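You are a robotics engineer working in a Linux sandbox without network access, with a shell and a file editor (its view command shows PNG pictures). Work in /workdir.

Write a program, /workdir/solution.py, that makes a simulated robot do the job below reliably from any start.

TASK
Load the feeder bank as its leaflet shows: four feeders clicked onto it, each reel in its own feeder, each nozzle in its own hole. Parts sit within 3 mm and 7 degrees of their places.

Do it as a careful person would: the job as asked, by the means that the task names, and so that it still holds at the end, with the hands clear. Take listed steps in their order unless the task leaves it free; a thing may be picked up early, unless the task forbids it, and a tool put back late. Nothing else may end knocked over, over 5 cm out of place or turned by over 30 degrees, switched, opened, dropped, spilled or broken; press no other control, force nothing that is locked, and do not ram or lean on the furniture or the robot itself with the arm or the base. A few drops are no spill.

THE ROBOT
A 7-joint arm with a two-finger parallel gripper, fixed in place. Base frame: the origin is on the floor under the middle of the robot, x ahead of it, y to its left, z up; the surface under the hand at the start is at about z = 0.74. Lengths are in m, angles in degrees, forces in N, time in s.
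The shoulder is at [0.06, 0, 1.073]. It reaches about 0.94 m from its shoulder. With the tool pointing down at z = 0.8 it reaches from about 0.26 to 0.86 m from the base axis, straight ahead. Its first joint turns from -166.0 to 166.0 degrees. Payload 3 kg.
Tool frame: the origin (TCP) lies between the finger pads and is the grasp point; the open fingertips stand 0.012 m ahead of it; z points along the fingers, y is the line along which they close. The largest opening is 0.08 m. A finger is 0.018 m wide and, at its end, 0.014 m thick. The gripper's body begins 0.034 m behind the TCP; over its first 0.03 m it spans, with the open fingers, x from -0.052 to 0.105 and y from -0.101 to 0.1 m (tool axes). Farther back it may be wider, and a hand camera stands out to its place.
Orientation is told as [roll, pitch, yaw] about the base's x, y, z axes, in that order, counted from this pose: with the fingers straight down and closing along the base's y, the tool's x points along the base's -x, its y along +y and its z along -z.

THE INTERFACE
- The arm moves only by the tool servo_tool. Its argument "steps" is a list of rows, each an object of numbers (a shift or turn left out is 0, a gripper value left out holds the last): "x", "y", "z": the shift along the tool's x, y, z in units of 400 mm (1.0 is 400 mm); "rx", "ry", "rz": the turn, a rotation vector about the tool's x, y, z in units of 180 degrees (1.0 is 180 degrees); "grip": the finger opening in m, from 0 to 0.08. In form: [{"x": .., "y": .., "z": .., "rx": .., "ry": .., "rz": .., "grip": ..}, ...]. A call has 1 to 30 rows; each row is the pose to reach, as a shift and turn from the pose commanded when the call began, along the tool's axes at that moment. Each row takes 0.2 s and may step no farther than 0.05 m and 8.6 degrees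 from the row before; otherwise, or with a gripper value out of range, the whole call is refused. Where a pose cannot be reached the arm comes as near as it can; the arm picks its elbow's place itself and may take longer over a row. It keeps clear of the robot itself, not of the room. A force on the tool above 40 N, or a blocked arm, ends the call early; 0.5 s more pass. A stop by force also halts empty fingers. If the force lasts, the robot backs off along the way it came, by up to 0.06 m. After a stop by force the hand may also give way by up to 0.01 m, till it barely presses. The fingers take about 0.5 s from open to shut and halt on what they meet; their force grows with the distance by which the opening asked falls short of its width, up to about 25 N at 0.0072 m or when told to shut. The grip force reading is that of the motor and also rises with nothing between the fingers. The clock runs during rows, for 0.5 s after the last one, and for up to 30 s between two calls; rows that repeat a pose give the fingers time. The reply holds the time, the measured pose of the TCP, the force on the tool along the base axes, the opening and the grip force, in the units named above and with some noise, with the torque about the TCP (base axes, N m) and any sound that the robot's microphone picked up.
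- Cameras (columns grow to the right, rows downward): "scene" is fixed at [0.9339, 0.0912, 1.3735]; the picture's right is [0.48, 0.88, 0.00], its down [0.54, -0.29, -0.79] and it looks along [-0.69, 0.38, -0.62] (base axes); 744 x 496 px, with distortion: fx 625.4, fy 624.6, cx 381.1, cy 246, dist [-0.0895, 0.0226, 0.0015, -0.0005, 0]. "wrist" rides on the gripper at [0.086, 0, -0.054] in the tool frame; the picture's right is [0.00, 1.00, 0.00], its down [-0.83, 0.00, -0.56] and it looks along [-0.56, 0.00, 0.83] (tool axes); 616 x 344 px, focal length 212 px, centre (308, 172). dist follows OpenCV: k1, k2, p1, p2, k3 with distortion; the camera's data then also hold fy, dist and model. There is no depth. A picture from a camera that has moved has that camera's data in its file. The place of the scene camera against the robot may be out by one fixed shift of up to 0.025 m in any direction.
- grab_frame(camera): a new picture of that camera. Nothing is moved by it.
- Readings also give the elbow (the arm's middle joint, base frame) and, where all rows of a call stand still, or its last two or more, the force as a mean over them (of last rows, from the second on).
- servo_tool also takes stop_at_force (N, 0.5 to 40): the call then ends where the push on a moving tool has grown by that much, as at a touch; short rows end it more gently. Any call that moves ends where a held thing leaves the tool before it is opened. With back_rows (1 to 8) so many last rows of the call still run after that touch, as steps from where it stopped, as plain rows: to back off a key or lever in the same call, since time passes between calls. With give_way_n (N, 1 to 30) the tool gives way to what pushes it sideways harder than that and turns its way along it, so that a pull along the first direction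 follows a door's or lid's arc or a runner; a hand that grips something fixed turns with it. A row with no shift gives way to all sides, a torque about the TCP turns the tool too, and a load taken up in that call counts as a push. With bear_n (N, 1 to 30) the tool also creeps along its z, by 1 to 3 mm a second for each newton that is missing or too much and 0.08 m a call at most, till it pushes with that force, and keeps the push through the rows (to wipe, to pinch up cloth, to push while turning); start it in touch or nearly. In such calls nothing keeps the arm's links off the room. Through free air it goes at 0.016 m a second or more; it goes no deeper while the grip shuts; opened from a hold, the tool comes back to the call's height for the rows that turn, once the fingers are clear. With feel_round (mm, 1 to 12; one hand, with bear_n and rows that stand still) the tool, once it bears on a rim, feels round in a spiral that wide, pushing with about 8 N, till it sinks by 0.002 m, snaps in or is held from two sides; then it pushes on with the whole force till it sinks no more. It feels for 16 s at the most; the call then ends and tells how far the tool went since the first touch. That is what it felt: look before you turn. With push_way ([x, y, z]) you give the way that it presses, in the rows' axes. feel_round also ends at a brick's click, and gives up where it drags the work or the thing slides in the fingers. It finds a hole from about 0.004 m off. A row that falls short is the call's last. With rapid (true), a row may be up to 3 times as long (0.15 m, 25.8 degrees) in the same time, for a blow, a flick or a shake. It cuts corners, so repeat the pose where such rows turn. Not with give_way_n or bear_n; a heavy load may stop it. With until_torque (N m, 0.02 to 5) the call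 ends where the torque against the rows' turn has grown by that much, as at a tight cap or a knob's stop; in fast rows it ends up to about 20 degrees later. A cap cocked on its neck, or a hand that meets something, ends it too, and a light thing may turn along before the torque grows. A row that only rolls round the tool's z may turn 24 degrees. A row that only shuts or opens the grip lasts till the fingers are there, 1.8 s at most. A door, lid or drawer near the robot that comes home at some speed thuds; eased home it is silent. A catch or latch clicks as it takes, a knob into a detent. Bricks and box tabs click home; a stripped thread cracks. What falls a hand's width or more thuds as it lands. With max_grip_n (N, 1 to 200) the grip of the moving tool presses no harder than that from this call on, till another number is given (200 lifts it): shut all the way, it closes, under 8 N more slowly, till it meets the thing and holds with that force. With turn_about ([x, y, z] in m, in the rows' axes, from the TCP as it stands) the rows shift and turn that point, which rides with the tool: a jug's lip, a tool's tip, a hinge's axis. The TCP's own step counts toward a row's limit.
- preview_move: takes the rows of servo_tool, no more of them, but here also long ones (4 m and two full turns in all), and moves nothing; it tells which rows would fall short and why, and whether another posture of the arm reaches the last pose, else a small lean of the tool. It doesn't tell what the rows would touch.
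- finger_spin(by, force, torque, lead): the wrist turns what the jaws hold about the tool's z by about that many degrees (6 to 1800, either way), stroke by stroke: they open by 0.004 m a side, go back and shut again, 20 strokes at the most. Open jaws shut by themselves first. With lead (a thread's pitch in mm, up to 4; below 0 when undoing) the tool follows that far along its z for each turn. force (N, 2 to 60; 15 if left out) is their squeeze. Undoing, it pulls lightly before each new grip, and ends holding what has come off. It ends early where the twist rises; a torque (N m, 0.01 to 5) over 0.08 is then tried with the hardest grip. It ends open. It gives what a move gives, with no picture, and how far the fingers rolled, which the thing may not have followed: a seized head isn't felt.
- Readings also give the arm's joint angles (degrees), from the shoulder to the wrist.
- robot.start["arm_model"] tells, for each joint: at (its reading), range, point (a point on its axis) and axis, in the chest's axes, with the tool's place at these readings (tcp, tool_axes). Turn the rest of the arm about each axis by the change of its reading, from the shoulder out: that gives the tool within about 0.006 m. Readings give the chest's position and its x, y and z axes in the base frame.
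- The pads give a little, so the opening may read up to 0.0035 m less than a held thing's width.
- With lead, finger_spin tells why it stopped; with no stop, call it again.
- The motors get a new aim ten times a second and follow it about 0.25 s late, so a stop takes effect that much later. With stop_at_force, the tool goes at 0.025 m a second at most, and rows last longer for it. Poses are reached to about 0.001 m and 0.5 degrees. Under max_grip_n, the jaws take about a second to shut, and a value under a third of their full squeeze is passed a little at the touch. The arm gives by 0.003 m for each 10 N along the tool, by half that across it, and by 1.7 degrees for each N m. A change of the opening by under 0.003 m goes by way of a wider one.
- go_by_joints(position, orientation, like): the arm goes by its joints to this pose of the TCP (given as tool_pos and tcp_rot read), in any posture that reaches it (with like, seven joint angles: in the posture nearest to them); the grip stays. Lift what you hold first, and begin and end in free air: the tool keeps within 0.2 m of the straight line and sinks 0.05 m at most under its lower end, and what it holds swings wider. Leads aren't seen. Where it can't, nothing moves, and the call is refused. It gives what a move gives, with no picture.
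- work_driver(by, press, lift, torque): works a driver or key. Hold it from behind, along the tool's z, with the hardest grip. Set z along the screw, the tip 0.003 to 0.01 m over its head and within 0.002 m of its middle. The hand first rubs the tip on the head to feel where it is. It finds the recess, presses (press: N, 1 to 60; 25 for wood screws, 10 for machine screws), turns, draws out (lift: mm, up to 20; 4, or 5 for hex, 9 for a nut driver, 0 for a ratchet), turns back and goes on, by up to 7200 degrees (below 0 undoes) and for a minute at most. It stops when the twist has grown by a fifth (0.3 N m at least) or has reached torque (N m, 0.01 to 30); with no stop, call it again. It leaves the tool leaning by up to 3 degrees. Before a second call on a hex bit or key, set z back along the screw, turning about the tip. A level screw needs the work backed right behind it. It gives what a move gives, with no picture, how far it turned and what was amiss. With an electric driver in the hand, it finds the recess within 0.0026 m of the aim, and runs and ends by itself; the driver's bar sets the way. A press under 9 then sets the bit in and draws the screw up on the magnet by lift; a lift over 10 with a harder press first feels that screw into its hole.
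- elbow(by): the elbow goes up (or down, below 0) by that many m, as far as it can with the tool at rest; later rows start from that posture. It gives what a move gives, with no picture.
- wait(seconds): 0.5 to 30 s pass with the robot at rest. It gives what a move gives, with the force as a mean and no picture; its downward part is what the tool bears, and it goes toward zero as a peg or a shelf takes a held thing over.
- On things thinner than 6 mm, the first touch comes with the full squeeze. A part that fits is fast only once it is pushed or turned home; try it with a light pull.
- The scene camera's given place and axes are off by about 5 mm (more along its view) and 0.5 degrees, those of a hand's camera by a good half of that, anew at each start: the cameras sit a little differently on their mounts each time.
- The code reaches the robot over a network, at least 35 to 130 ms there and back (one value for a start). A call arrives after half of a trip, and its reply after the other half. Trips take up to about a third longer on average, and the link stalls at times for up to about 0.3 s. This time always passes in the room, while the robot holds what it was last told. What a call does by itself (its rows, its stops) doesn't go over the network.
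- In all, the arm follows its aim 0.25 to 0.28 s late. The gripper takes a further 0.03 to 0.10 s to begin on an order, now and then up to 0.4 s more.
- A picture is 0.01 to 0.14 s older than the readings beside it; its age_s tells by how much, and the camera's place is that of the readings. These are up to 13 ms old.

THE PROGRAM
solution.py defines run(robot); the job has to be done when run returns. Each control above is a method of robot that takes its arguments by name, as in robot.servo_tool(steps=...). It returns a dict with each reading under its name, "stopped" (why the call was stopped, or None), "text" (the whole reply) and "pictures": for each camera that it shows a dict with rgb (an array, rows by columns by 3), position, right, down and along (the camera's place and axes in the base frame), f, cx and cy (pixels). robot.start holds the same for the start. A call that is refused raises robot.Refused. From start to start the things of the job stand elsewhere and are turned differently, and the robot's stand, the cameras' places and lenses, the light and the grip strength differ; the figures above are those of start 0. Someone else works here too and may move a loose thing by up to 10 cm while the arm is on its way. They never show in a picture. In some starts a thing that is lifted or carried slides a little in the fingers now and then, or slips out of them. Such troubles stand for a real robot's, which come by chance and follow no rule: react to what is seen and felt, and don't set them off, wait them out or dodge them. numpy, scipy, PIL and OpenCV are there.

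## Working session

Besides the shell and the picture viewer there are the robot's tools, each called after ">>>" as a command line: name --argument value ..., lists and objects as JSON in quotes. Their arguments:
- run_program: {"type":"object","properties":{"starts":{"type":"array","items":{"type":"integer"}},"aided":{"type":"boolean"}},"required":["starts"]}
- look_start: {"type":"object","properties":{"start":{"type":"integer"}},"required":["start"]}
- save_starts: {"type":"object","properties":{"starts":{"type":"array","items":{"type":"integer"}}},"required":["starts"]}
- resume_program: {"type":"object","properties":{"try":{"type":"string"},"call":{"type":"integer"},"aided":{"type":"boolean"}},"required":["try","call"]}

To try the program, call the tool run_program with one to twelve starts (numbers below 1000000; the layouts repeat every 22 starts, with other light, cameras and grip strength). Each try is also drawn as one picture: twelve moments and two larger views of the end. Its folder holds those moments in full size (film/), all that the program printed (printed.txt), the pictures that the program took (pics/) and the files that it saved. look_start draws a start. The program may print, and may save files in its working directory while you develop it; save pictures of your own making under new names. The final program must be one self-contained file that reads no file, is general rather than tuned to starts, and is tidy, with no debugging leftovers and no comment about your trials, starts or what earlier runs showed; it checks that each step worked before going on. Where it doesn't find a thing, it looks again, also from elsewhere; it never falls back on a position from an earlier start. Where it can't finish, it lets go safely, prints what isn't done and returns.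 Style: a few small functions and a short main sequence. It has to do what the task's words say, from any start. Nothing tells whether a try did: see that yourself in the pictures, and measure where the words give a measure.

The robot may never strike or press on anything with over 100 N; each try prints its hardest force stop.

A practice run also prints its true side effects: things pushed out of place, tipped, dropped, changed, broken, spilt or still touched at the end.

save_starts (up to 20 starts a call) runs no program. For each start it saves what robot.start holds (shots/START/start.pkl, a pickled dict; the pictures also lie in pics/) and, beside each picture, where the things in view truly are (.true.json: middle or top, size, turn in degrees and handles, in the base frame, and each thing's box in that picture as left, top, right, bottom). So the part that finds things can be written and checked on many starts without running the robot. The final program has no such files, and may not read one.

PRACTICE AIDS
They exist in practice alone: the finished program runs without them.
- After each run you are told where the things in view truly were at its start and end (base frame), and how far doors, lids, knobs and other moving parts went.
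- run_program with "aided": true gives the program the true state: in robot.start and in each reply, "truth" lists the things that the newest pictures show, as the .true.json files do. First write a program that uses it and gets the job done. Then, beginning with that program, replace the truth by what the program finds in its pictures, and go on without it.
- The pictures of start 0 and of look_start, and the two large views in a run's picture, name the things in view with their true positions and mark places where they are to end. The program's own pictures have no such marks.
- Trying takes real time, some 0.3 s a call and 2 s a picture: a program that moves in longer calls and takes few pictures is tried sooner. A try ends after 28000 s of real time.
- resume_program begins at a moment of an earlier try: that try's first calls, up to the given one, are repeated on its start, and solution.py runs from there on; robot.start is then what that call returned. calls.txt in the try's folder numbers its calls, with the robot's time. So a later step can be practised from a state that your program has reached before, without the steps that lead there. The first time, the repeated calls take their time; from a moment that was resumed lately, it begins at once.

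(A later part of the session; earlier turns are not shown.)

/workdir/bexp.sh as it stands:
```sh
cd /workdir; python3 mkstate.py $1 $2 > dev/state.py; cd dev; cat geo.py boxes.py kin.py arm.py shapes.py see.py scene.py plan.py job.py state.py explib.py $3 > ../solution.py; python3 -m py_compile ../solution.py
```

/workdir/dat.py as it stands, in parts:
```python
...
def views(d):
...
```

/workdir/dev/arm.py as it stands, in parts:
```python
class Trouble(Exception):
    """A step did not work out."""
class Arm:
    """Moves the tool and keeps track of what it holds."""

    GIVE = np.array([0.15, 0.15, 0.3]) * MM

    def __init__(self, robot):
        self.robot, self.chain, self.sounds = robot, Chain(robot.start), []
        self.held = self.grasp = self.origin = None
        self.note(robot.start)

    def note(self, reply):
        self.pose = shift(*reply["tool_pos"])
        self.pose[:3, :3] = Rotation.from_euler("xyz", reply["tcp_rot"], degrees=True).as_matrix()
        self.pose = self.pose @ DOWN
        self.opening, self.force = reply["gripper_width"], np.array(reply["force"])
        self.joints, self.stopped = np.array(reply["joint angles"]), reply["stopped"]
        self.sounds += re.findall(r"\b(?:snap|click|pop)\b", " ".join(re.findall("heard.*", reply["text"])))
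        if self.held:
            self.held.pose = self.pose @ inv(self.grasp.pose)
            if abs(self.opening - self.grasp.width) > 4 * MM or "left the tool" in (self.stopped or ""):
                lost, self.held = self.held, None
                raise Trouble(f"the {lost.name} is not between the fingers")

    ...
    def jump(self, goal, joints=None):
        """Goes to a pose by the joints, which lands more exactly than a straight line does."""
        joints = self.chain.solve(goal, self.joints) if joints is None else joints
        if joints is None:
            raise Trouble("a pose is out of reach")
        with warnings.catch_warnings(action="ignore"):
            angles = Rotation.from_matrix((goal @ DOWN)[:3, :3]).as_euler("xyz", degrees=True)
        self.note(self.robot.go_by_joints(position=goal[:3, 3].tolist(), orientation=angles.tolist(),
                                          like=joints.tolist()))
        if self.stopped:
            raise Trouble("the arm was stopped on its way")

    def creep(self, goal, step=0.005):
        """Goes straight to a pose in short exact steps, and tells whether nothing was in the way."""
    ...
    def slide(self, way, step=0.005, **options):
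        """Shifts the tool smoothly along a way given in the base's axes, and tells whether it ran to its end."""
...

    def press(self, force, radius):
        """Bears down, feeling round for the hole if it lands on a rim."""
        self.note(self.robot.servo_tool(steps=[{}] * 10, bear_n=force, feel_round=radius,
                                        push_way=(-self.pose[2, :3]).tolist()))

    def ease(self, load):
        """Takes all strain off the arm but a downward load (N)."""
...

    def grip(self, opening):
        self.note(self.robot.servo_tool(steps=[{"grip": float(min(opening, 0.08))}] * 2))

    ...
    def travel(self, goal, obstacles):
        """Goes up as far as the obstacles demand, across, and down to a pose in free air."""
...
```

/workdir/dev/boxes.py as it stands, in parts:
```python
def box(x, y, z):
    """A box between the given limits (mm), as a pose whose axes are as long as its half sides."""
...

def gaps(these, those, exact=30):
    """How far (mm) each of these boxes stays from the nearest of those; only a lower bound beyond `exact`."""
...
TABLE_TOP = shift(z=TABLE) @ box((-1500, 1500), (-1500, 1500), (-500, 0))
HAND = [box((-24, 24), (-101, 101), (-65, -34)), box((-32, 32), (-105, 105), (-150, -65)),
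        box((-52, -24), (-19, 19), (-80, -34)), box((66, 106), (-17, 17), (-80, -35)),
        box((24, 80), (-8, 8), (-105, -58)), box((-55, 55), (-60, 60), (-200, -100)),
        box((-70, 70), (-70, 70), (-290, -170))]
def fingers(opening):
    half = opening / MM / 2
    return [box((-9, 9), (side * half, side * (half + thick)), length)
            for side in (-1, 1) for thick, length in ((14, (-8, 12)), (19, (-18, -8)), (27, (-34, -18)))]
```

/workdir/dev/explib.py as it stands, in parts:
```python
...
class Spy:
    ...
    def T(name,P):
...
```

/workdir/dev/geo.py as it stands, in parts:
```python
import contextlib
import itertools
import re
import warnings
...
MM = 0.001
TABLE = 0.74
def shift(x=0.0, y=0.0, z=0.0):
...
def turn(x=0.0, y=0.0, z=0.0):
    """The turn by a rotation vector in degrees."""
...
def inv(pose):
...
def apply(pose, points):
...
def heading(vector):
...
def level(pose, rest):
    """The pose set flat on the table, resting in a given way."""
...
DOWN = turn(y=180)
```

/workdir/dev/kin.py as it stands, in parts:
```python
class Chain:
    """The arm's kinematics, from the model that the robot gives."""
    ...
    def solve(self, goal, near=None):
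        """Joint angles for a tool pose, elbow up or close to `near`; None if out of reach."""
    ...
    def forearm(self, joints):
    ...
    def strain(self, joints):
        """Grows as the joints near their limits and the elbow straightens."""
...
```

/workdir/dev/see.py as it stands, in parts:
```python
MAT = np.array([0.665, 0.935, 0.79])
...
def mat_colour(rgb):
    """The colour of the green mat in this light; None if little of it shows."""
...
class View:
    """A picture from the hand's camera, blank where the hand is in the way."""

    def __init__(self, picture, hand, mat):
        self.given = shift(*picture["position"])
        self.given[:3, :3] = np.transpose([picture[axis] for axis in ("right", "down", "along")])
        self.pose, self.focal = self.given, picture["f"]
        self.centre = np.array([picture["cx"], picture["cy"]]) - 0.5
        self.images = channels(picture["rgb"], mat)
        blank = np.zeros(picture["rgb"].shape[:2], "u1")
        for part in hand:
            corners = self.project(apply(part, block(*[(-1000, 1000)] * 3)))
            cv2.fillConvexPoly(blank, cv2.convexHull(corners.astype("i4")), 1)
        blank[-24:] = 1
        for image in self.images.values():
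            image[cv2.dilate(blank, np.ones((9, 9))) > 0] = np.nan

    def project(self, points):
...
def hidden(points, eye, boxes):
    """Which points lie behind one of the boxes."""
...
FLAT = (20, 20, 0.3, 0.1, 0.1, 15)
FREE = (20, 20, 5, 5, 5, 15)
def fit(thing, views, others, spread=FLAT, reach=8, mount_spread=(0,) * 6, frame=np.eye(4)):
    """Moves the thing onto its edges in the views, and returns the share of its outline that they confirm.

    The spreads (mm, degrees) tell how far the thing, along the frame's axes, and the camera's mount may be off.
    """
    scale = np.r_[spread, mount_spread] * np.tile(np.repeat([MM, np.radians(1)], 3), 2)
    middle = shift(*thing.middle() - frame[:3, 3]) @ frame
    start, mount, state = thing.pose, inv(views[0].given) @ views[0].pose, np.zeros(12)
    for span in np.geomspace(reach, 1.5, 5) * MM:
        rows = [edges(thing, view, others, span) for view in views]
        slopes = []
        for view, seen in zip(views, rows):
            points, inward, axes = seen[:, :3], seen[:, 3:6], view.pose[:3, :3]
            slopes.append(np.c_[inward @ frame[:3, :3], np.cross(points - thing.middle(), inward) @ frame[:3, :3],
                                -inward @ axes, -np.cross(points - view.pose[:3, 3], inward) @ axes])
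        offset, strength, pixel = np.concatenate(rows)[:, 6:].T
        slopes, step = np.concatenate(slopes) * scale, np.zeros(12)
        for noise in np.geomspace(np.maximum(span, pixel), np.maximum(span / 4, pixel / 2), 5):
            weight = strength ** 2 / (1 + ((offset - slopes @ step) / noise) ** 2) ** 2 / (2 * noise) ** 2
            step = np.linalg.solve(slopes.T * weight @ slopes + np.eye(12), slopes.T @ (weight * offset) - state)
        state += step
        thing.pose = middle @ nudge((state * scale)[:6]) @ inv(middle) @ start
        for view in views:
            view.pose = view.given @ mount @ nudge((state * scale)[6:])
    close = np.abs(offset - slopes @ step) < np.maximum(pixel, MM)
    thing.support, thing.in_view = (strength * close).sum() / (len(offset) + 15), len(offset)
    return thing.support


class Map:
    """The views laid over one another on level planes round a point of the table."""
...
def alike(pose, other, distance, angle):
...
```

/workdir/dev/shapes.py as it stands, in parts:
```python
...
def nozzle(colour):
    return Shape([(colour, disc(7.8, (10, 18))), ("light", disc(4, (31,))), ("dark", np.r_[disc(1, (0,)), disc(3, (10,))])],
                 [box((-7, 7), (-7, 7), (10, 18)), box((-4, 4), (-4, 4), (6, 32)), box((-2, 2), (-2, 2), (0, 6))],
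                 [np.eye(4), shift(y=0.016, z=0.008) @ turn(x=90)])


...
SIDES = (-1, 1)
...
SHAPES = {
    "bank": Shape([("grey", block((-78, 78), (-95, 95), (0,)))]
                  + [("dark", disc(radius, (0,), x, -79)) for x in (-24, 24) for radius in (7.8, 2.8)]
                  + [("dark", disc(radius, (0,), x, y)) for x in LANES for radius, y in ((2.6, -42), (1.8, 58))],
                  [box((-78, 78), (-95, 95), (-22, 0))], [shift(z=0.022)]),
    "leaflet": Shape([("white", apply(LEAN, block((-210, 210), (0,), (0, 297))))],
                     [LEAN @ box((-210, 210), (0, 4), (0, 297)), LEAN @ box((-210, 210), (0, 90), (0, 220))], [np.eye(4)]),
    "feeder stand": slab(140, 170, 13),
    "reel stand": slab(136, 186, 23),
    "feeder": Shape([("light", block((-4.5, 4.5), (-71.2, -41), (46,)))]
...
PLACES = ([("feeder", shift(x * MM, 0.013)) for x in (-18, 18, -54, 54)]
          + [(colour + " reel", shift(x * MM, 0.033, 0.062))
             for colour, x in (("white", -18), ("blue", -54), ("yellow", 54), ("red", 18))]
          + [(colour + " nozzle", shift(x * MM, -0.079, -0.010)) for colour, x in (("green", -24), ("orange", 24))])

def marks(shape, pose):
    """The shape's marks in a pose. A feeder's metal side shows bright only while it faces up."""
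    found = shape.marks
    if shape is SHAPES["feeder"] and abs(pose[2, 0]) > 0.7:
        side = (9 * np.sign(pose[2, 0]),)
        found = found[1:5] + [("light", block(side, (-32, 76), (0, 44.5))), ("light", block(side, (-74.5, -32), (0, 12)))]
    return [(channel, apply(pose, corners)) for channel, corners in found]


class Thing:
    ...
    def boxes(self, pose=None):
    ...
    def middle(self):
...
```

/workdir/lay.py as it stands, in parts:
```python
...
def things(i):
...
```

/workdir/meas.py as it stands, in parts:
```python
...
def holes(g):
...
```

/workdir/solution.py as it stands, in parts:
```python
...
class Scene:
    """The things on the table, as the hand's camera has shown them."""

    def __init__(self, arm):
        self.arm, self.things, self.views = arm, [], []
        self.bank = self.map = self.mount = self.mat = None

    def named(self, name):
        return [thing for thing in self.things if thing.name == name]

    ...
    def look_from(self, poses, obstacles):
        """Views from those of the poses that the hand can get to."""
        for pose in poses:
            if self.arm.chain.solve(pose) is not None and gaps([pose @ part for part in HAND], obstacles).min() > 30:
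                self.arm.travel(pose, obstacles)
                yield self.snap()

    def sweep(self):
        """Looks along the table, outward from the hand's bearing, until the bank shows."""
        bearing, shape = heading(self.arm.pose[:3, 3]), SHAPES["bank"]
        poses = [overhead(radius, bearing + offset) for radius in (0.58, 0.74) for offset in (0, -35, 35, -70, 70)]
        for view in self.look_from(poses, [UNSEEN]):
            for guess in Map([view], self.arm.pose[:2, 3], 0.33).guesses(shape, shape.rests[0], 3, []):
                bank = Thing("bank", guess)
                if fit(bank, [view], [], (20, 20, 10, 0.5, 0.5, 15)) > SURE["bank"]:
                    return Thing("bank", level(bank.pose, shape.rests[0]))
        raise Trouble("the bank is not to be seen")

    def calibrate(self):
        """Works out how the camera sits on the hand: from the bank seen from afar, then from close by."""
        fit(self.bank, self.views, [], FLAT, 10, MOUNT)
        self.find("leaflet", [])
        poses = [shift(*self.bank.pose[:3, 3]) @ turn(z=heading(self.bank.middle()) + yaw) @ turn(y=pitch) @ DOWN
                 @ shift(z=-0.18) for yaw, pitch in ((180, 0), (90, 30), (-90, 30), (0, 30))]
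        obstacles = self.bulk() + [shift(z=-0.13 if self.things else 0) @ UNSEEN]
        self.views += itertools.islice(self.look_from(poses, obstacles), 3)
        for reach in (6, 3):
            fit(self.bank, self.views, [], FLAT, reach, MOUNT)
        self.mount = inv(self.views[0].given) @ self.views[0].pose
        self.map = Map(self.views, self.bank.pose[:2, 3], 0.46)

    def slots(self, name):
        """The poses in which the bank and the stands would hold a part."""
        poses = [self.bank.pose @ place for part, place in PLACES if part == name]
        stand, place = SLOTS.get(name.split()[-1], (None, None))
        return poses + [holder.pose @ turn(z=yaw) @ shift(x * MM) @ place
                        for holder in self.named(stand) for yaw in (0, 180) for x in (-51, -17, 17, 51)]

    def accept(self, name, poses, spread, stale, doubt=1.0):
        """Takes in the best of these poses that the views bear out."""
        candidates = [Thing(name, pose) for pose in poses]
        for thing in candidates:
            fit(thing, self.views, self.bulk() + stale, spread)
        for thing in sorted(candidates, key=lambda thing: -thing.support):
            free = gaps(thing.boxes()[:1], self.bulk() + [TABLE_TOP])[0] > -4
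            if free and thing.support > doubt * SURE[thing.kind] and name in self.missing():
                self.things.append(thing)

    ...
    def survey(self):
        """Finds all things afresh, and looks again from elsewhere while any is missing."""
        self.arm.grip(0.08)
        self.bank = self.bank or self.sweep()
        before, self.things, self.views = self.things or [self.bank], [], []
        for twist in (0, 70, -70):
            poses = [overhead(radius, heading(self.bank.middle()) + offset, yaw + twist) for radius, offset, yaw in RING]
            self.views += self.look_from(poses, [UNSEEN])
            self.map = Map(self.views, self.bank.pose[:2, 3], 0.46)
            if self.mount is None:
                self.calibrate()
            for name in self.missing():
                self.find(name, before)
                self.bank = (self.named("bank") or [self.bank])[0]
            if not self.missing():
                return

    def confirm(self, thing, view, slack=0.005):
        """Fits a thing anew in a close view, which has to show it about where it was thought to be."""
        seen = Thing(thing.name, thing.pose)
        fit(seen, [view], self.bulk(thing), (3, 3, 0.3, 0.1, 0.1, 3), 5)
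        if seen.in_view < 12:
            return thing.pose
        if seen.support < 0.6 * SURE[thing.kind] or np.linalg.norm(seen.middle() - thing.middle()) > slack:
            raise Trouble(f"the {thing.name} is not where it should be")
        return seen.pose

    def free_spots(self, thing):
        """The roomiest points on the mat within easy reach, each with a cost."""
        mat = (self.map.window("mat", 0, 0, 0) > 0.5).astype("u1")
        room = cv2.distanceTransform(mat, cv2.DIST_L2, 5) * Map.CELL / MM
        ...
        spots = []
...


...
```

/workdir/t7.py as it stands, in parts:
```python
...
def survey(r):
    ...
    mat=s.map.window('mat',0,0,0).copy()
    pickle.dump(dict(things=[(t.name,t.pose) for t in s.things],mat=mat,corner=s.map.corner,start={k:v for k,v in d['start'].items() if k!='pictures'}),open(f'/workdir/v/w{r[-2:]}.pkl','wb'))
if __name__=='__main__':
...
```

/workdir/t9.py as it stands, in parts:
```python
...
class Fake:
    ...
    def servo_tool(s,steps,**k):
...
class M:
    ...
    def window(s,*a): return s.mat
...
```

```bash
cd /workdir/dev; cp -r ../dev ../dev_014; python3 - <<'EOF'
import re
def sub(f,a,b,n=1):
    s=open(f).read(); assert s.count(a)>=1,(f,a); open(f,'w').write(s.replace(a,b) if n==0 else s.replace(a,b,n))
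sub('boxes.py','((14, (-8, 12)),','((14, (-8, 13)),')
sub('geo.py','import contextlib\n','import contextlib\nimport dataclasses\n')
# arm
sub('arm.py','''        self.robot, self.chain, self.sounds = robot, Chain(robot.start), []
''','''        self.robot, self.chain, self.clicks = robot, Chain(robot.start), 0
''')
sub('arm.py','''    """Moves the tool and keeps track of what it holds."""''','''    """Moves the tool, and keeps track of what it holds and of how many feeders it has heard click in and not out."""''')
sub('arm.py','''        self.sounds += re.findall(r"\\b(?:snap|click|pop)\\b", " ".join(re.findall("heard.*", reply["text"])))
''','''        heard = " ".join(re.findall("heard.*", reply["text"]))
        self.clicks += heard.count("snap") - heard.count("pop")
''')
sub('arm.py','''            if abs(self.opening - self.grasp.width) > 4 * MM or "left the tool" in (self.stopped or ""):''','''            if self.opening < self.grasp.width - 4 * MM or "left the tool" in (self.stopped or ""):''')
sub('arm.py','''    def press(self, force, radius):
        """Bears down, feeling round for the hole if it lands on a rim."""
        self.note(self.robot.servo_tool(steps=[{}] * 10, bear_n=force, feel_round=radius,
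                                        push_way=(-self.pose[2, :3]).tolist()))
''','''    def bear(self, force, depth):
        """Sinks slowly, by a given depth at most, until it pushes with a force."""
        self.slide([0, 0, -depth], 0.001, stop_at_force=force)

    def feel(self):
        """Feels round on a rim for the hole, and sinks into it."""
        self.note(self.robot.servo_tool(steps=[{}] * 10, bear_n=10, feel_round=4, push_way=(-self.pose[2, :3]).tolist()))
''')
sub('arm.py','''[{"grip": float(min(opening, 0.08))}] * 2))''','''[{"grip": float(min(opening, 0.08))}] * 2, max_grip_n=60))''')
# shapes
sub('shapes.py','[np.eye(4), shift(y=0.016, z=0.008) @ turn(x=90)])','[np.eye(4), shift(y=0.0154, z=0.0127) @ turn(x=106)])')
sub('shapes.py','shift(x * MM, 0.033, 0.062)','shift(x * MM, 0.0345, 0.062)')
sub('shapes.py','''    found = shape.marks
    if shape is SHAPES["feeder"] and abs(pose[2, 0]) > 0.7:''','''    found = shape.marks
    if on_its_side(shape, pose):''')
sub('shapes.py','''def marks(shape, pose):''','''def on_its_side(shape, pose):
    return shape is SHAPES["feeder"] and abs(pose[2, 0]) > 0.7


def marks(shape, pose):''')
# see
sub('see.py','''    def __init__(self, picture, hand, mat):
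        self.given = shift(*picture["position"])
        self.given[:3, :3] = np.transpose([picture[axis] for axis in ("right", "down", "along")])
        self.pose, self.focal = self.given, picture["f"]
''','''    def __init__(self, picture, hand, opening, mount, mat):
        self.hand, self.pose, self.focal = hand, hand @ mount, picture["f"]
''')
sub('see.py','''        for part in hand:
            corners = self.project(apply(part, ''','''        for part in fingers(opening):
            corners = self.project(apply(hand @ part, ''')
sub('see.py','view.given','view.hand',0); sub('see.py','views[0].given','views[0].hand',0)
EOF
cat > scene.py <<'EOF'


STOCK = {"bank": 1, "leaflet": 1, "feeder stand": 1, "reel stand": 1, **Counter(name for name, _ in PLACES)}
SURE = {"bank": 0.45, "leaflet": 0.35, "stand": 0.44, "feeder": 0.38, "reel": 0.42, "nozzle": 0.42}
SLOTS = {"feeder": ("feeder stand", shift()), "reel": ("reel stand", shift(y=0.031, z=0.03))}
RING = [(0.52, -25, 0), (0.52, 0, 0), (0.52, 25, 0), (0.74, 18, 180), (0.74, 0, 180), (0.74, -18, 180)]
MOUNT = (5, 5, 8, 0.5, 0.5, 0.5)
UNSEEN = shift(z=TABLE) @ box((-1500, 1500), (-1500, 1500), (0, 280))


def overhead(radius, bearing, yaw=0):
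    return turn(z=bearing) @ shift(radius, 0, TABLE + 0.33) @ turn(z=yaw) @ DOWN


def sure(thing):
    """The share of its outline that has to show for a thing to count as found."""
    return 0.52 if on_its_side(thing.shape, thing.pose) else SURE[thing.kind]


class Scene:
    """The things on the table, as the hand's camera has shown them."""

    def __init__(self, arm):
        self.arm, self.things, self.views = arm, [], []
        self.bank = self.map = self.mat = None
        self.calibrated = False
        picture = arm.robot.start["pictures"]["wrist"]
        camera = shift(*picture["position"])
        camera[:3, :3] = np.transpose([picture[axis] for axis in ("right", "down", "along")])
        self.mount = inv(arm.pose) @ camera

    def named(self, name):
        return [thing for thing in self.things if thing.name == name]

    def bulk(self, *but):
        return [part for thing in self.things if thing not in but for part in thing.boxes()]

    def cores(self):
        return [thing.boxes()[0] for thing in self.things] + [TABLE_TOP]

    def snap(self):
        reply = self.arm.robot.grab_frame(camera="wrist")
        self.arm.note(reply)
        picture = reply["pictures"]["wrist"]
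        if self.mat is None:
            self.mat = mat_colour(picture["rgb"])
        return View(picture, self.arm.pose, self.arm.opening, self.mount, MAT * 150 if self.mat is None else self.mat)

    def look_from(self, poses, obstacles):
        """Views from those of the poses that the hand can get to."""
        for pose in poses:
            if self.arm.chain.solve(pose) is not None and gaps([pose @ part for part in HAND], obstacles).min() > 30:
                self.arm.travel(pose, obstacles)
                yield self.snap()

    def sweep(self):
        """Looks along the table, outward from the hand's bearing, until the bank shows."""
        bearing, shape = heading(self.arm.pose[:3, 3]), SHAPES["bank"]
        poses = [overhead(radius, bearing + offset) for radius in (0.58, 0.74) for offset in (0, -35, 35, -70, 70)]
        for view in self.look_from(poses, [UNSEEN]):
            for guess in Map([view], self.arm.pose[:2, 3], 0.33).guesses(shape, shape.rests[0], 3, [TABLE_TOP]):
                bank = Thing("bank", guess)
                if fit(bank, [view], [], (20, 20, 10, 0.5, 0.5, 15)) > sure(bank):
                    return Thing("bank", level(bank.pose, shape.rests[0]))
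        raise Trouble("the bank is not to be seen")

    def calibrate(self):
        """Works out how the camera sits on the hand: from the bank seen from afar, then from close by."""
        fit(self.bank, self.views, [], FLAT, 10, MOUNT)
        self.find("leaflet", [])
        poses = [shift(*self.bank.pose[:3, 3]) @ turn(z=heading(self.bank.middle()) + yaw) @ turn(y=pitch) @ DOWN
                 @ shift(z=-0.18) for yaw, pitch in ((180, 0), (90, 30), (-90, 30), (0, 30))]
        obstacles = self.bulk() + [shift(z=-0.13 if self.things else 0) @ UNSEEN]
        self.views += itertools.islice(self.look_from(poses, obstacles), 3)
        for reach in (6, 3):
            self.calibrated = fit(self.bank, self.views, [], FLAT, reach, MOUNT) > 0.6
        if not self.calibrated:
            self.bank, self.things = None, []
            raise Trouble("the views of the bank do not agree")
        self.mount = inv(self.views[0].hand) @ self.views[0].pose
        self.map = Map(self.views, self.bank.pose[:2, 3], 0.46)

    def slots(self, name):
        """The poses in which the bank and the stands would hold a part."""
        poses = [self.bank.pose @ place for part, place in PLACES if part == name]
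        stand, place = SLOTS.get(name.split()[-1], (None, None))
        return poses + [holder.pose @ turn(z=yaw) @ shift(x * MM) @ place
                        for holder in self.named(stand) for yaw in (0, 180) for x in (-51, -17, 17, 51)]

    def accept(self, name, poses, spread, stale, doubt=1.0):
        """Takes in the best of these poses that the views bear out."""
        candidates = [Thing(name, pose) for pose in poses if name in self.missing()]
        for thing in candidates:
            fit(thing, self.views, self.bulk() + stale, spread)
        for thing in sorted(candidates, key=lambda thing: -thing.support / sure(thing)):
            free = gaps(thing.boxes()[:1], self.cores())[0] > -4
            if free and thing.support > doubt * sure(thing) and name in self.missing():
                self.things.append(thing)

    def find(self, name, before):
        """Looks for the things of one name: in the slots, where they were, then on the table and on the bank."""
        shape, part = SHAPES[name], name in dict(PLACES)
        spread, former = FREE if part else FLAT, [thing.pose for thing in before if thing.name == name]
        stale = [bulk for thing in before if thing.name != name and not self.named(thing.name) for bulk in thing.boxes()]
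        self.accept(name, self.slots(name), FLAT, stale, 0.8)
        self.accept(name, former, spread, stale, 1.25)
        for height in (0, 0.022) if part else (0,):
            if name in self.missing():
                guesses = [self.map.guesses(shape, shift(z=height) @ rest, 2 if name == "leaflet" else 6, self.cores())
                           for rest in shape.rests]
                self.accept(name, sum(guesses, former), spread, stale)

    def missing(self):
        return [name for name, count in STOCK.items() if len(self.named(name)) < count]

    def survey(self):
        """Finds all things afresh, and looks again from elsewhere while any is missing."""
        self.arm.grip(0.08)
        self.bank = self.bank or self.sweep()
        before, self.things, self.views = self.things or [self.bank], [], []
        for twist in (0, 70, -70):
            poses = [overhead(radius, heading(self.bank.middle()) + offset, yaw + twist) for radius, offset, yaw in RING]
            self.views += self.look_from(poses, [UNSEEN])
            self.map = Map(self.views, self.bank.pose[:2, 3], 0.46)
            if not self.calibrated:
                self.calibrate()
            for name in self.missing():
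                self.find(name, before)
                self.bank = (self.named("bank") or [self.bank])[0]
            if not self.missing():
                return

    def confirm(self, thing, view, slack=0.005):
        """Fits a thing anew in a close view, which has to show it about where it was thought to be."""
        seen = Thing(thing.name, thing.pose)
        fit(seen, [view], self.bulk(thing), (3, 3, 0.3, 0.1, 0.1, 3), 5)
        if seen.in_view < 12:
            return thing.pose
        if seen.support < 0.65 * sure(thing) or np.linalg.norm(seen.middle() - thing.middle()) > slack:
            raise Trouble(f"the {thing.name} is not where it should be")
        return seen.pose

    def free_spots(self, thing):
        """The roomiest points on the mat within easy reach, each with a cost."""
        mat = (self.map.window("mat", 0, 0, 0) > 0.5).astype("u1")
        room = cv2.distanceTransform(mat, cv2.DIST_L2, 5) * Map.CELL / MM
        cells = np.argwhere(room[::10, ::10] > 25) * 10
        points = self.map.corner + np.c_[cells, 0 * cells[:, 0]] * Map.CELL
        apart = gaps([shift(*point) @ box((-1, 1), (-1, 1), (0, 150)) for point in points], self.bulk(thing), 200)
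        costs = 60 / np.clip(np.minimum(apart, room[tuple(cells.T)]), 1, 120) + 60 / np.clip(apart, 1, 200)
        costs += 30 * (np.hypot(*points.T[:2]) - 0.58) ** 2
        spots = []
        for k in np.argsort(costs):
            if all(np.linalg.norm(points[k] - other) > 0.05 for _, other in spots):
                spots.append((costs[k], points[k]))
        return spots[:8]
EOF
cat > plan.py <<'EOF'


@dataclasses.dataclass
class Grasp:
    """The tool's pose in a thing's frame, the thing's width there, and how unwelcome this hold is."""

    pose: np.ndarray
    width: float
    cost: float


Move = namedtuple("Move", "cost thing grasp goal")
BACK = 0.06
HOVER = 0.05
FLIPS = (90, -90)


def across(y, z, lean, flip):
    """The tool's pose where it grips across a thing's x axis, at y and z (mm)."""
    return shift(0, y * MM, z * MM) @ turn(x=lean) @ turn(z=flip) @ DOWN


def dip(lean):
    """How far (mm) a leaning fingertip reaches below the TCP."""
    return 13 * np.cos(np.radians(lean)) + 9 * np.sin(np.radians(abs(lean)))


def usable(name, grasps):
    return [grasp for grasp in grasps
            if gaps([grasp.pose @ part for part in HAND + fingers(grasp.width + 3 * MM)], SHAPES[name].boxes).min() > 0.3]


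GRASPS = {
    "feeder": usable("feeder", [
        Grasp(across(y, z, lean, flip), 0.018, abs(y + 5) / 30 + abs(lean) / 30 + abs(z - 41) / 15 + (flip < 0) / 3)
        for y, z, lean, flip in itertools.product((-45, -25, -5, 15), (45, 41), (-30, -15, 0, 15, 30, 45), FLIPS)] + [
        Grasp(shift(z=0.0225) @ turn(y=90 * side) @ across(y, dip(lean) + lift - 9, lean, flip), 0.045,
              abs(y + 36) / 30 + abs(lean - 25) / 60 + lift / 4)
        for side, y, lean, lift, flip
        in itertools.product(SIDES, (-67, -36, -15, 10, 35, 62), (-15, 5, 18, 30), (1.5, 6, 10), FLIPS)]),
    "reel": [Grasp(turn(x=lean) @ across(0, 41, 0, flip), 0.011, abs(lean) / 30)
             for lean in range(-45, 46, 15) for flip in FLIPS],
    "nozzle": [Grasp(turn(z=spin) @ across(-lean / 7, 21 + dip(lean), lean, flip), 0.008, lean / 25)
               for spin in range(0, 360, 15) for lean, flip in [(0, 90), *itertools.product((20, 40), FLIPS)]]
    + [Grasp(across(0, 14, lean, flip) @ shift(np.sign(flip) * side * MM, 0, -0.008), 0.0155, 2.5 + abs(lean - 55) / 20)
       for lean in (45, 55, 65) for side in (-4, 0, 4) for flip in FLIPS],
}
PRESSES = [Grasp(across(y, 49 + dip(lean), lean, flip), 0, abs(y + 40) / 15 + lean / 20)
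           for y in (-40, -52) for lean in (0, 15, 30) for flip in FLIPS]


def play(hand, width, others):
    """The room (m) that each open finger can leave to the thing while it keeps about as much to the others."""
    room = 0
    for spare, share in ((0.25, 1), (3.2, 1.8), (7, 4), (13, 7)):
        if gaps([hand @ part for part in fingers(width + 2 * spare * MM)], others).min() < 0:
            break
        room = share * MM
    return room


def effort(chain, pose, grasp, others):
    """How awkward it is to hold a thing at this pose; endless where the hand does not fit or cannot reach."""
    hand, solid = pose @ grasp.pose, others + [TABLE_TOP]
    if gaps([hand @ part for part in fingers(grasp.width)], [TABLE_TOP]).min() < 0.3:
        return np.inf
    body = gaps([hand @ shift(z=-back) @ part for back in (0, BACK) for part in HAND], solid).min()
    room = body > 3 and play(hand, grasp.width, others)
    joints = chain.solve(hand) if room else None
    backed = chain.solve(shift(z=0.02) @ hand @ shift(z=-BACK), joints) if joints is not None else None
    if backed is None:
        return np.inf
    wrist = gaps([chain.forearm(joints)] + [hand @ part for part in HAND[-2:]], solid, 60).min()
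    if wrist < 12:
        return np.inf
    return MM / room + 10 / min(body, 30) + 30 / min(wrist, 60) - 0.97 + max(chain.strain(joints), chain.strain(backed))


def plan(scene, thing, goals, limit=12, grasps=None):
    """The cheapest move of a thing to one of the goals, which are (cost, pose); None if none is under the limit."""
    chain, others, best = scene.arm.chain, scene.bulk(thing), None
    goals = sorted(goals, key=lambda goal: goal[0])
    for grasp in sorted(grasps or GRASPS[thing.kind], key=lambda grasp: grasp.cost):
        if not goals or grasp.cost + goals[0][0] > limit:
            break
        eye = (thing.pose @ grasp.pose @ shift(z=-BACK) @ scene.mount)[:3, 3]
        pick_cost = grasp.cost + effort(chain, thing.pose, grasp, others) + hidden(thing.middle()[None], eye, others)[0]
        for goal_cost, goal in goals:
            if pick_cost + goal_cost < limit:
                cost = pick_cost + goal_cost + effort(chain, goal, grasp, others)
                if cost < limit:
                    best, limit = Move(cost, thing, grasp, goal), cost - 0.15
    return best


def seats(scene, thing, place):
    """The poses in which a part fills its place; a reel is to keep its face and its turn where it can."""
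    goal = scene.bank.pose @ place
    if thing.kind == "nozzle":
        return [(0, goal @ turn(z=spin)) for spin in range(0, 360, 15)]
    if thing.kind == "reel":
        facing = goal @ turn(z=180 * (thing.pose[:3, 0] @ goal[:3, 0] < 0))
        return [(flip / 60 + abs(roll) / 5, facing @ turn(z=flip) @ turn(x=roll))
                for flip in (0, 180) for roll in (0, -15, 15, -30, 30)]
    return [(0, goal)]


def stopovers(scene, thing, rest, onward):
    """Poses on free mat in which a part can wait, costed by how well it can be taken on to the onward goals."""
    chain, others = scene.arm.chain, scene.bulk(thing)
    grasps = [grasp for grasp in GRASPS[thing.kind]
              if gaps([shift(z=TABLE) @ rest @ grasp.pose @ part for part in HAND], [TABLE_TOP]).min() > 10]
    costs = [(grasp.cost + effort(chain, onward[0][1], grasp, others), grasp) for grasp in grasps]
    best = [entry for entry in sorted(costs, key=lambda entry: entry[0]) if entry[0] < np.inf][:3]
    goals = []
    for (spot_cost, spot), yaw in itertools.product(scene.free_spots(thing), range(0, 360, 30)):
        pose = shift(*spot) @ turn(z=yaw) @ rest
        if gaps(thing.boxes(pose), others).min() > 20:
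            goals.append((spot_cost + min((effort(chain, pose, grasp, others) + cost - best[0][0] for cost, grasp in best),
                                          default=0), pose))
    return goals


def detour(scene, thing, place):
    """A move that leaves the part upright on free mat, or failing that lying there as it lies now."""
    rests = thing.shape.rests
    for rest in (rests[0], max(rests, key=lambda rest: rest[2, :3] @ thing.pose[2, :3])):
        move = plan(scene, thing, stopovers(scene, thing, rest, seats(scene, thing, place)))
        if move:
            return move
    return None
EOF
cat > job.py <<'EOF'


def enter(arm, hand, way):
    """Creeps along a way in to a pose, and tries a little to either side where it meets something."""
    for side in (0, 1, -1, 2, -2):
        aim = hand @ shift(y=side * MM)
        arm.jump(shift(*-way) @ aim)
        if arm.creep(aim):
            return
        arm.creep(shift(*-way) @ aim, 0.04)
    raise Trouble("the way in is blocked")


def pick(scene, thing, grasp):
    arm = scene.arm
    opening = grasp.width + 2 * play(thing.pose @ grasp.pose, grasp.width, scene.bulk(thing))
    arm.grip(opening)
    arm.travel(thing.pose @ grasp.pose @ shift(z=-BACK), scene.bulk())
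    thing.pose = scene.confirm(thing, scene.snap())
    hand = thing.pose @ grasp.pose
    enter(arm, hand, hand[:3, 2] * 0.03)
    arm.grip(0)
    if abs(arm.opening - grasp.width) > 3 * MM:
        arm.grip(opening)
        raise Trouble(f"the fingers have not closed on the {thing.name}")
    arm.held, arm.grasp, arm.origin = thing, grasp, thing.pose
    arm.slide([0, 0, 0.03])


def regard(scene, view):
    """Corrects the grasp if the view shows that the held thing has shifted in the fingers."""
    arm, seen = scene.arm, Thing(scene.arm.held.name, scene.arm.held.pose)
    if seen.kind != "reel":
        fit(seen, [view], [], (6, 0.5, 6, 0.3, 8, 0.3), 10, frame=arm.pose)
        if seen.support > 0.5 and not alike(seen.pose, arm.held.pose, 0.002, 2):
            arm.grasp = dataclasses.replace(arm.grasp, pose=inv(seen.pose) @ arm.pose)


def bring(scene, goal):
    """Carries the held thing over a goal, checks the grasp, and gives the view from there."""
    arm = scene.arm
    arm.travel(shift(z=HOVER) @ goal @ arm.grasp.pose, scene.bulk(arm.held))
    view = scene.snap()
    regard(scene, view)
    arm.jump(shift(z=HOVER) @ goal @ arm.grasp.pose)
    return view


def lower(arm, goal):
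    """Lowers the held thing until it rests at the goal."""
    enter(arm, shift(z=0.012) @ goal @ arm.grasp.pose, np.array([0, 0, 0.012 - HOVER]))
    arm.bear(3, 0.022)


def insert(arm, goal):
    """Brings the held thing's pins or tip home in their holes."""
    arm.creep(shift(z=0.02) @ goal @ arm.grasp.pose, 0.015)
    if not arm.creep(shift(z=0.004) @ goal @ arm.grasp.pose, 0.004):
        arm.feel()
    arm.bear(14 if arm.held.kind == "feeder" else 3, 0.014)
    if (arm.held.pose - goal)[2, 3] > 0.004:
        raise Trouble(f"the {arm.held.name} does not go in")


def release(scene, load):
    """Opens the fingers while they still push down a little, and backs off."""
    arm, thing = scene.arm, scene.arm.held
    arm.ease(load)
    arm.held = None
    arm.grip(arm.grasp.width + 2 * max(play(arm.pose, arm.grasp.width, scene.bulk(thing)), 1.6 * MM))
    arm.creep(arm.pose @ shift(z=-0.024), 0.008)
    arm.creep(arm.pose @ shift(z=0.024 - BACK), 0.04)


def set_aside(scene, move):
    pick(scene, move.thing, move.grasp)
    bring(scene, move.goal)
    lower(scene.arm, move.goal)
    release(scene, 1)
    move.thing.pose = shift(*(move.thing.pose - move.goal)[:2, 3]) @ move.goal
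    move.thing.pose = scene.confirm(move.thing, scene.snap())


def mount(scene, move):
    arm, thing = scene.arm, move.thing
    pick(scene, thing, move.grasp)
    scene.confirm(scene.bank, bring(scene, move.goal), 0.003)
    (lower if thing.kind == "reel" else insert)(arm, move.goal)
    release(scene, 5 if thing.kind == "feeder" else 1)
    thing.pose = move.goal
    scene.confirm(thing, scene.snap(), 0.004)


def attempt(action, scene, move):
    """Carries out a move; a grasp that leads to trouble is less likely to be chosen again."""
    move.grasp.cost += 0.6
    action(scene, move)
    move.grasp.cost -= 0.6


def seated(scene, indices):
    """The parts that sit in these places."""
    return [thing for name, place in (PLACES[index] for index in indices) for thing in scene.named(name)
            if np.linalg.norm((scene.bank.pose @ place - thing.pose)[:3, 3]) < 0.005]


def fill(scene, index, done):
    """Fills one place; a part that cannot go there directly is first stood up or moved to free ground."""
    name, place = PLACES[index]
    for _ in range(3):
        loose = [thing for thing in scene.named(name) if thing not in seated(scene, done)]
        for group in ([t for t in loose if t.pose[2, 2] < 0.9], [t for t in loose if t.pose[2, 2] >= 0.9]):
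            direct = [move for thing in group if (move := plan(scene, thing, seats(scene, thing, place)))]
            if direct:
                return attempt(mount, scene, min(direct, key=lambda move: move.cost))
            move = next(filter(None, (detour(scene, thing, place) for thing in group)), None)
            if move:
                attempt(set_aside, scene, move)
                break
        else:
            break
    raise Trouble(f"no {name} can be taken to its place")


def secure(scene, done):
    """Presses on the mounted feeders, the nearest first, until all have been heard to click in."""
    arm, feeders = scene.arm, [thing for thing in seated(scene, done) if thing.kind == "feeder"]
    for feeder in sorted(feeders, key=lambda thing: np.linalg.norm(thing.middle() - arm.pose[:3, 3])):
        if arm.clicks < len(feeders) and (move := plan(scene, feeder, [(0, feeder.pose)], grasps=PRESSES)):
            hand = feeder.pose @ move.grasp.pose
            arm.grip(0)
            arm.travel(hand @ shift(z=-0.03), scene.bulk())
            arm.creep(hand, 0.01)
            arm.bear(18, 0.015)
            arm.creep(hand, 0.02)
            arm.creep(hand @ shift(z=-BACK), 0.03)
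    if arm.clicks < len(feeders):
        print("A feeder was pressed home but not heard to click.")
        arm.clicks = len(feeders)


def free_nozzles(scene, done):
    """Moves aside any nozzle that the loaded bank would put out of reach."""
    later = copy.copy(scene)
    later.things = [thing for thing in scene.things if thing.kind not in ("feeder", "reel")]
    later.things += [Thing(name, scene.bank.pose @ place) for name, place in PLACES if "nozzle" not in name]
    for index, (name, place) in enumerate(PLACES):
        for thing in scene.named(name) if "nozzle" in name and index not in done else []:
            if not plan(later, thing, seats(scene, thing, place), 3) and (move := detour(scene, thing, place)):
                attempt(set_aside, scene, move)


def let_go(scene):
    """Puts back what is in the hand and backs away."""
    arm = scene.arm
    with contextlib.suppress(Trouble, arm.robot.Refused):
        if arm.held:
            arm.slide([0, 0, 0.02])
            bring(scene, arm.origin)
            lower(arm, arm.origin)
    with contextlib.suppress(Trouble, arm.robot.Refused):
        if arm.held:
            arm.slide([0, 0, -0.06], 0.002, stop_at_force=3)
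            release(scene, 1)
    arm.held = None
    arm.slide([0, 0, 0.05])


def run(robot):
    scene, done, troubles = Scene(Arm(robot)), set(), Counter()
    while troubles.total() < 12 and max(troubles.values(), default=0) < 3:
        try:
            scene.survey()
            done = {index for index in done if seated(scene, [index])}
            secure(scene, done)
            if len(done) == len(PLACES):
                break
            free_nozzles(scene, done)
            for index in sorted(set(range(len(PLACES))) - done):
                fill(scene, index, done)
                done.add(index)
                secure(scene, done)
            troubles["a part does not stay in place"] += 1
        except (Trouble, robot.Refused) as trouble:
            print(f"Looking again: {trouble}.")
            troubles[str(trouble), len(done)] += 1
            let_go(scene)
    undone = [name for index, (name, _) in enumerate(PLACES) if index not in done]
    print("Not in place: " + ", ".join(undone) + "." if undone else "The bank is loaded.")
EOF
sed -i 's/^import dataclasses/import copy\nimport dataclasses/' geo.py; cat ../t7.py ../t9.py
```

```text
# offline survey on stored views
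from dat import *
import dat
cv2.setNumThreads(1)
class FakeArm:
    def grip(s,o): pass
class Off(Scene):
    def look_from(s,poses,obst):
        s.n+=1
        if s.n==1: vs=[s.V[k] for k in s.V if k[:2] in('s0','s1')]
        elif s.n==2: vs=[s.V[k] for k in s.V if k[0]=='c']
        else: raise StopIteration_
        return iter(vs)
    def accept(s,name,poses,spread,stale,*a):
        t0=time.time(); c=[Thing(name,p) for p in poses]; n0=len(s.things)
        seen=[]; f0=fit
        def f(t,*a,**k): r=f0(t,*a,**k); seen.append(t); return r
        dat.fit=f; super().accept(name,poses,spread,stale,*a); dat.fit=f0
        o=[]
        for t in sorted(seen,key=lambda t:-t.support)[:STOCK[name]+(2 if name=='feeder' else 1)]:
            e=err(s.T,t); o.append(('*' if t in s.things else '')+f'{t.support:.2f}'+(f'[{e[0]:.0f},{e[1]:.0f},{e[3]:.0f}]' if np.hypot(*e[:2])<30 else ''))
        if o and name[-4:]!='reel' and (name[-6:]!='nozzle' or len(poses)>1): s.log.append(f"{name[:8]} "+' '.join(o))
class StopIteration_(Exception): pass
def survey(r):
    d=data(r); s=Off(FakeArm()); s.V=views(d); s.n=0; s.T=truths(d); s.log=[]
    s.bank=Thing('bank',shift(.005,.004)@TP(named(d,'feeder bank')[0],1))
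    c=[Thing('bank',s.bank.pose@turn(z=y)) for y in(0,180)]; s.bank=max(c,key=lambda t:fit(t,[s.V['s0_0']],[],(20,20,10,.5,.5,15)))
    s.bank=Thing('bank',level(s.bank.pose,SHAPES['bank'].rests[0]))
    t0=time.time()
    try: s.survey()
    except StopIteration_: pass
    print(r[-7:],'%.0fs'%(time.time()-t0),'MISSING' if s.missing() else '',s.missing(),'\n   ',' | '.join(s.log),flush=True)
    mat=s.map.window('mat',0,0,0).copy()
    pickle.dump(dict(things=[(t.name,t.pose) for t in s.things],mat=mat,corner=s.map.corner,start={k:v for k,v in d['start'].items() if k!='pictures'}),open(f'/workdir/v/w{r[-2:]}.pkl','wb'))
if __name__=='__main__':
    for r in runs()[int(sys.argv[1])::2]:
        if len(sys.argv)<3 or r[-2:] in sys.argv[2:]: survey(r)
# kinematic dry run on stored worlds
from dat import *
import dat
class Fake:
    Refused=KeyError
    def __init__(s,start): s.start=start; s.T=tool_of(start); s.q=start['joint angles']; s.w=.08; s.n=0; s.heard=''; s.width=0; s.top=0
    def rep(s):
        s.n+=1; h,s.heard=s.heard,''
        return {'tool_pos':s.T[:3,3],'tcp_rot':Rotation.from_matrix((s.T@DOWN)[:3,:3]).as_euler('xyz',degrees=True),'gripper_width':s.w,'force':[0,0,0],'joint angles':s.q,'stopped':None,'text':h}
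    def go_by_joints(s,position,orientation,like): s.T=tool_of({'tool_pos':position,'tcp_rot':orientation}); s.q=like; s.top=max(s.top,position[2]); return s.rep()
    def servo_tool(s,steps,**k):
        r=steps[-1]
        if 'grip' in r: s.w=r['grip'] or s.width
        if 'bear_n' in k: s.T=shift(z=-.013)@s.T; s.heard='heard: snap'
        elif 'stop_at_force' in k: s.T=shift(z=-.007)@s.T
        else: s.T=s.T@shift(*[.4*r.get(a,0) for a in 'xyz'])
        return s.rep()
class M:
    CELL=Map.CELL
    def window(s,*a): return s.mat
class Off(Scene):
    def snap(s): return None
    def confirm(s,t,v,slack=0): return t.pose
dat.regard=lambda *a:None
def desc(m):
    g=m.grasp.pose; H=m.thing.pose@g; G=m.goal@g
    return f"{m.thing.name[:3]}{m.thing.kind[0]} c{m.cost:.1f} w{m.grasp.width*1000:.0f} g{np.round(g[:3,3]*1000).astype(int).tolist()} lean{np.degrees(np.arccos(min(1,-H[2,2]))):.0f}/{np.degrees(np.arccos(min(1,-G[2,2]))):.0f}".replace(', ',',')
def dry(f,verbose=False):
    w=pickle.load(open(f,'rb')); R=Fake(w['start']); s=Off(Arm(R)); s.things=[Thing(*t) for t in w['things']]; s.bank=s.named('bank')[0]
    s.map=M(); s.map.mat=w['mat']; s.map.corner=w['corner']; log=[]; t0=[time.time()]; T0=time.time()
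    def wrap(f0,tag):
        def f(scene,m):
            R.width=m.grasp.width; dt=time.time()-t0[0]; R.top=0; d=desc(m)
            try: f0(scene,m)
            finally:
                if verbose or tag or m.cost>2.5 or dt>5: log.append(tag+d+f' {dt:.0f}s h{R.top:.2f}')
                t0[0]=time.time()
        return f
    dat.mount=wrap(mount,''); dat.set_aside=wrap(set_aside,'ASIDE ')
    done=set()
    try:
        s.arm.travel(overhead(.6,heading(s.bank.middle())),[UNSEEN])
        free_nozzles(s,done)
        for i in range(10): fill(s,i,done); done.add(i)
    except Trouble as e: log.append(f'TROUBLE {e}')
    print(f[-6:-4],f'{time.time()-T0:.0f}s {R.n} calls',*log,sep='\n    ',flush=True)
if __name__=='__main__':
    for f in sorted(glob.glob('v/w??.pkl'))[int(sys.argv[1])::2]:
        if len(sys.argv)<3 or f[-6:-4] in sys.argv[2:]: dry(f,len(sys.argv)>2)
```

```bash
cd /workdir; ls; ls dev; wc -l dev/*.py; cat build.sh
```

```text
__pycache__
bexp.sh
body.py
build.sh
cal4.npy
col.py
col2.py
dat.py
dev
dev_014
devlib.py
dims.py
lay.py
meas.py
meas2.py
meas3.py
mkstate.py
mont.py
pics
pv.py
rect.py
runs
shots
show.py
solution.py
start0
t1.py
t10.py
t11.py
t12.py
t13.py
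t14.py
t15.py
t16.py
t17.py
t2.py
t3.py
t4.py
t5.py
t6.py
t7.py
t8.py
t9.py
top.py
v
vv.py
arm.py
boxes.py
collect.py
exp1.py
exp2.py
exp3.py
exp4.py
exp5.py
exp6.py
exp7.py
explib.py
geo.py
job.py
kin.py
plan.py
scene.py
see.py
shapes.py
state.py
trace.py
  110 dev/arm.py
   33 dev/boxes.py
   60 dev/collect.py
   32 dev/exp1.py
   24 dev/exp2.py
   14 dev/exp3.py
   55 dev/exp4.py
   25 dev/exp5.py
   35 dev/exp6.py
   18 dev/exp7.py
   23 dev/explib.py
   51 dev/geo.py
  189 dev/job.py
   59 dev/kin.py
  131 dev/plan.py
  156 dev/scene.py
  195 dev/see.py
   87 dev/shapes.py
    3 dev/state.py
   68 dev/trace.py
 1368 total
cd /workdir/dev; cat geo.py boxes.py kin.py arm.py shapes.py see.py scene.py plan.py job.py $1 > ../solution.py; python3 -m py_compile ../solution.py
```

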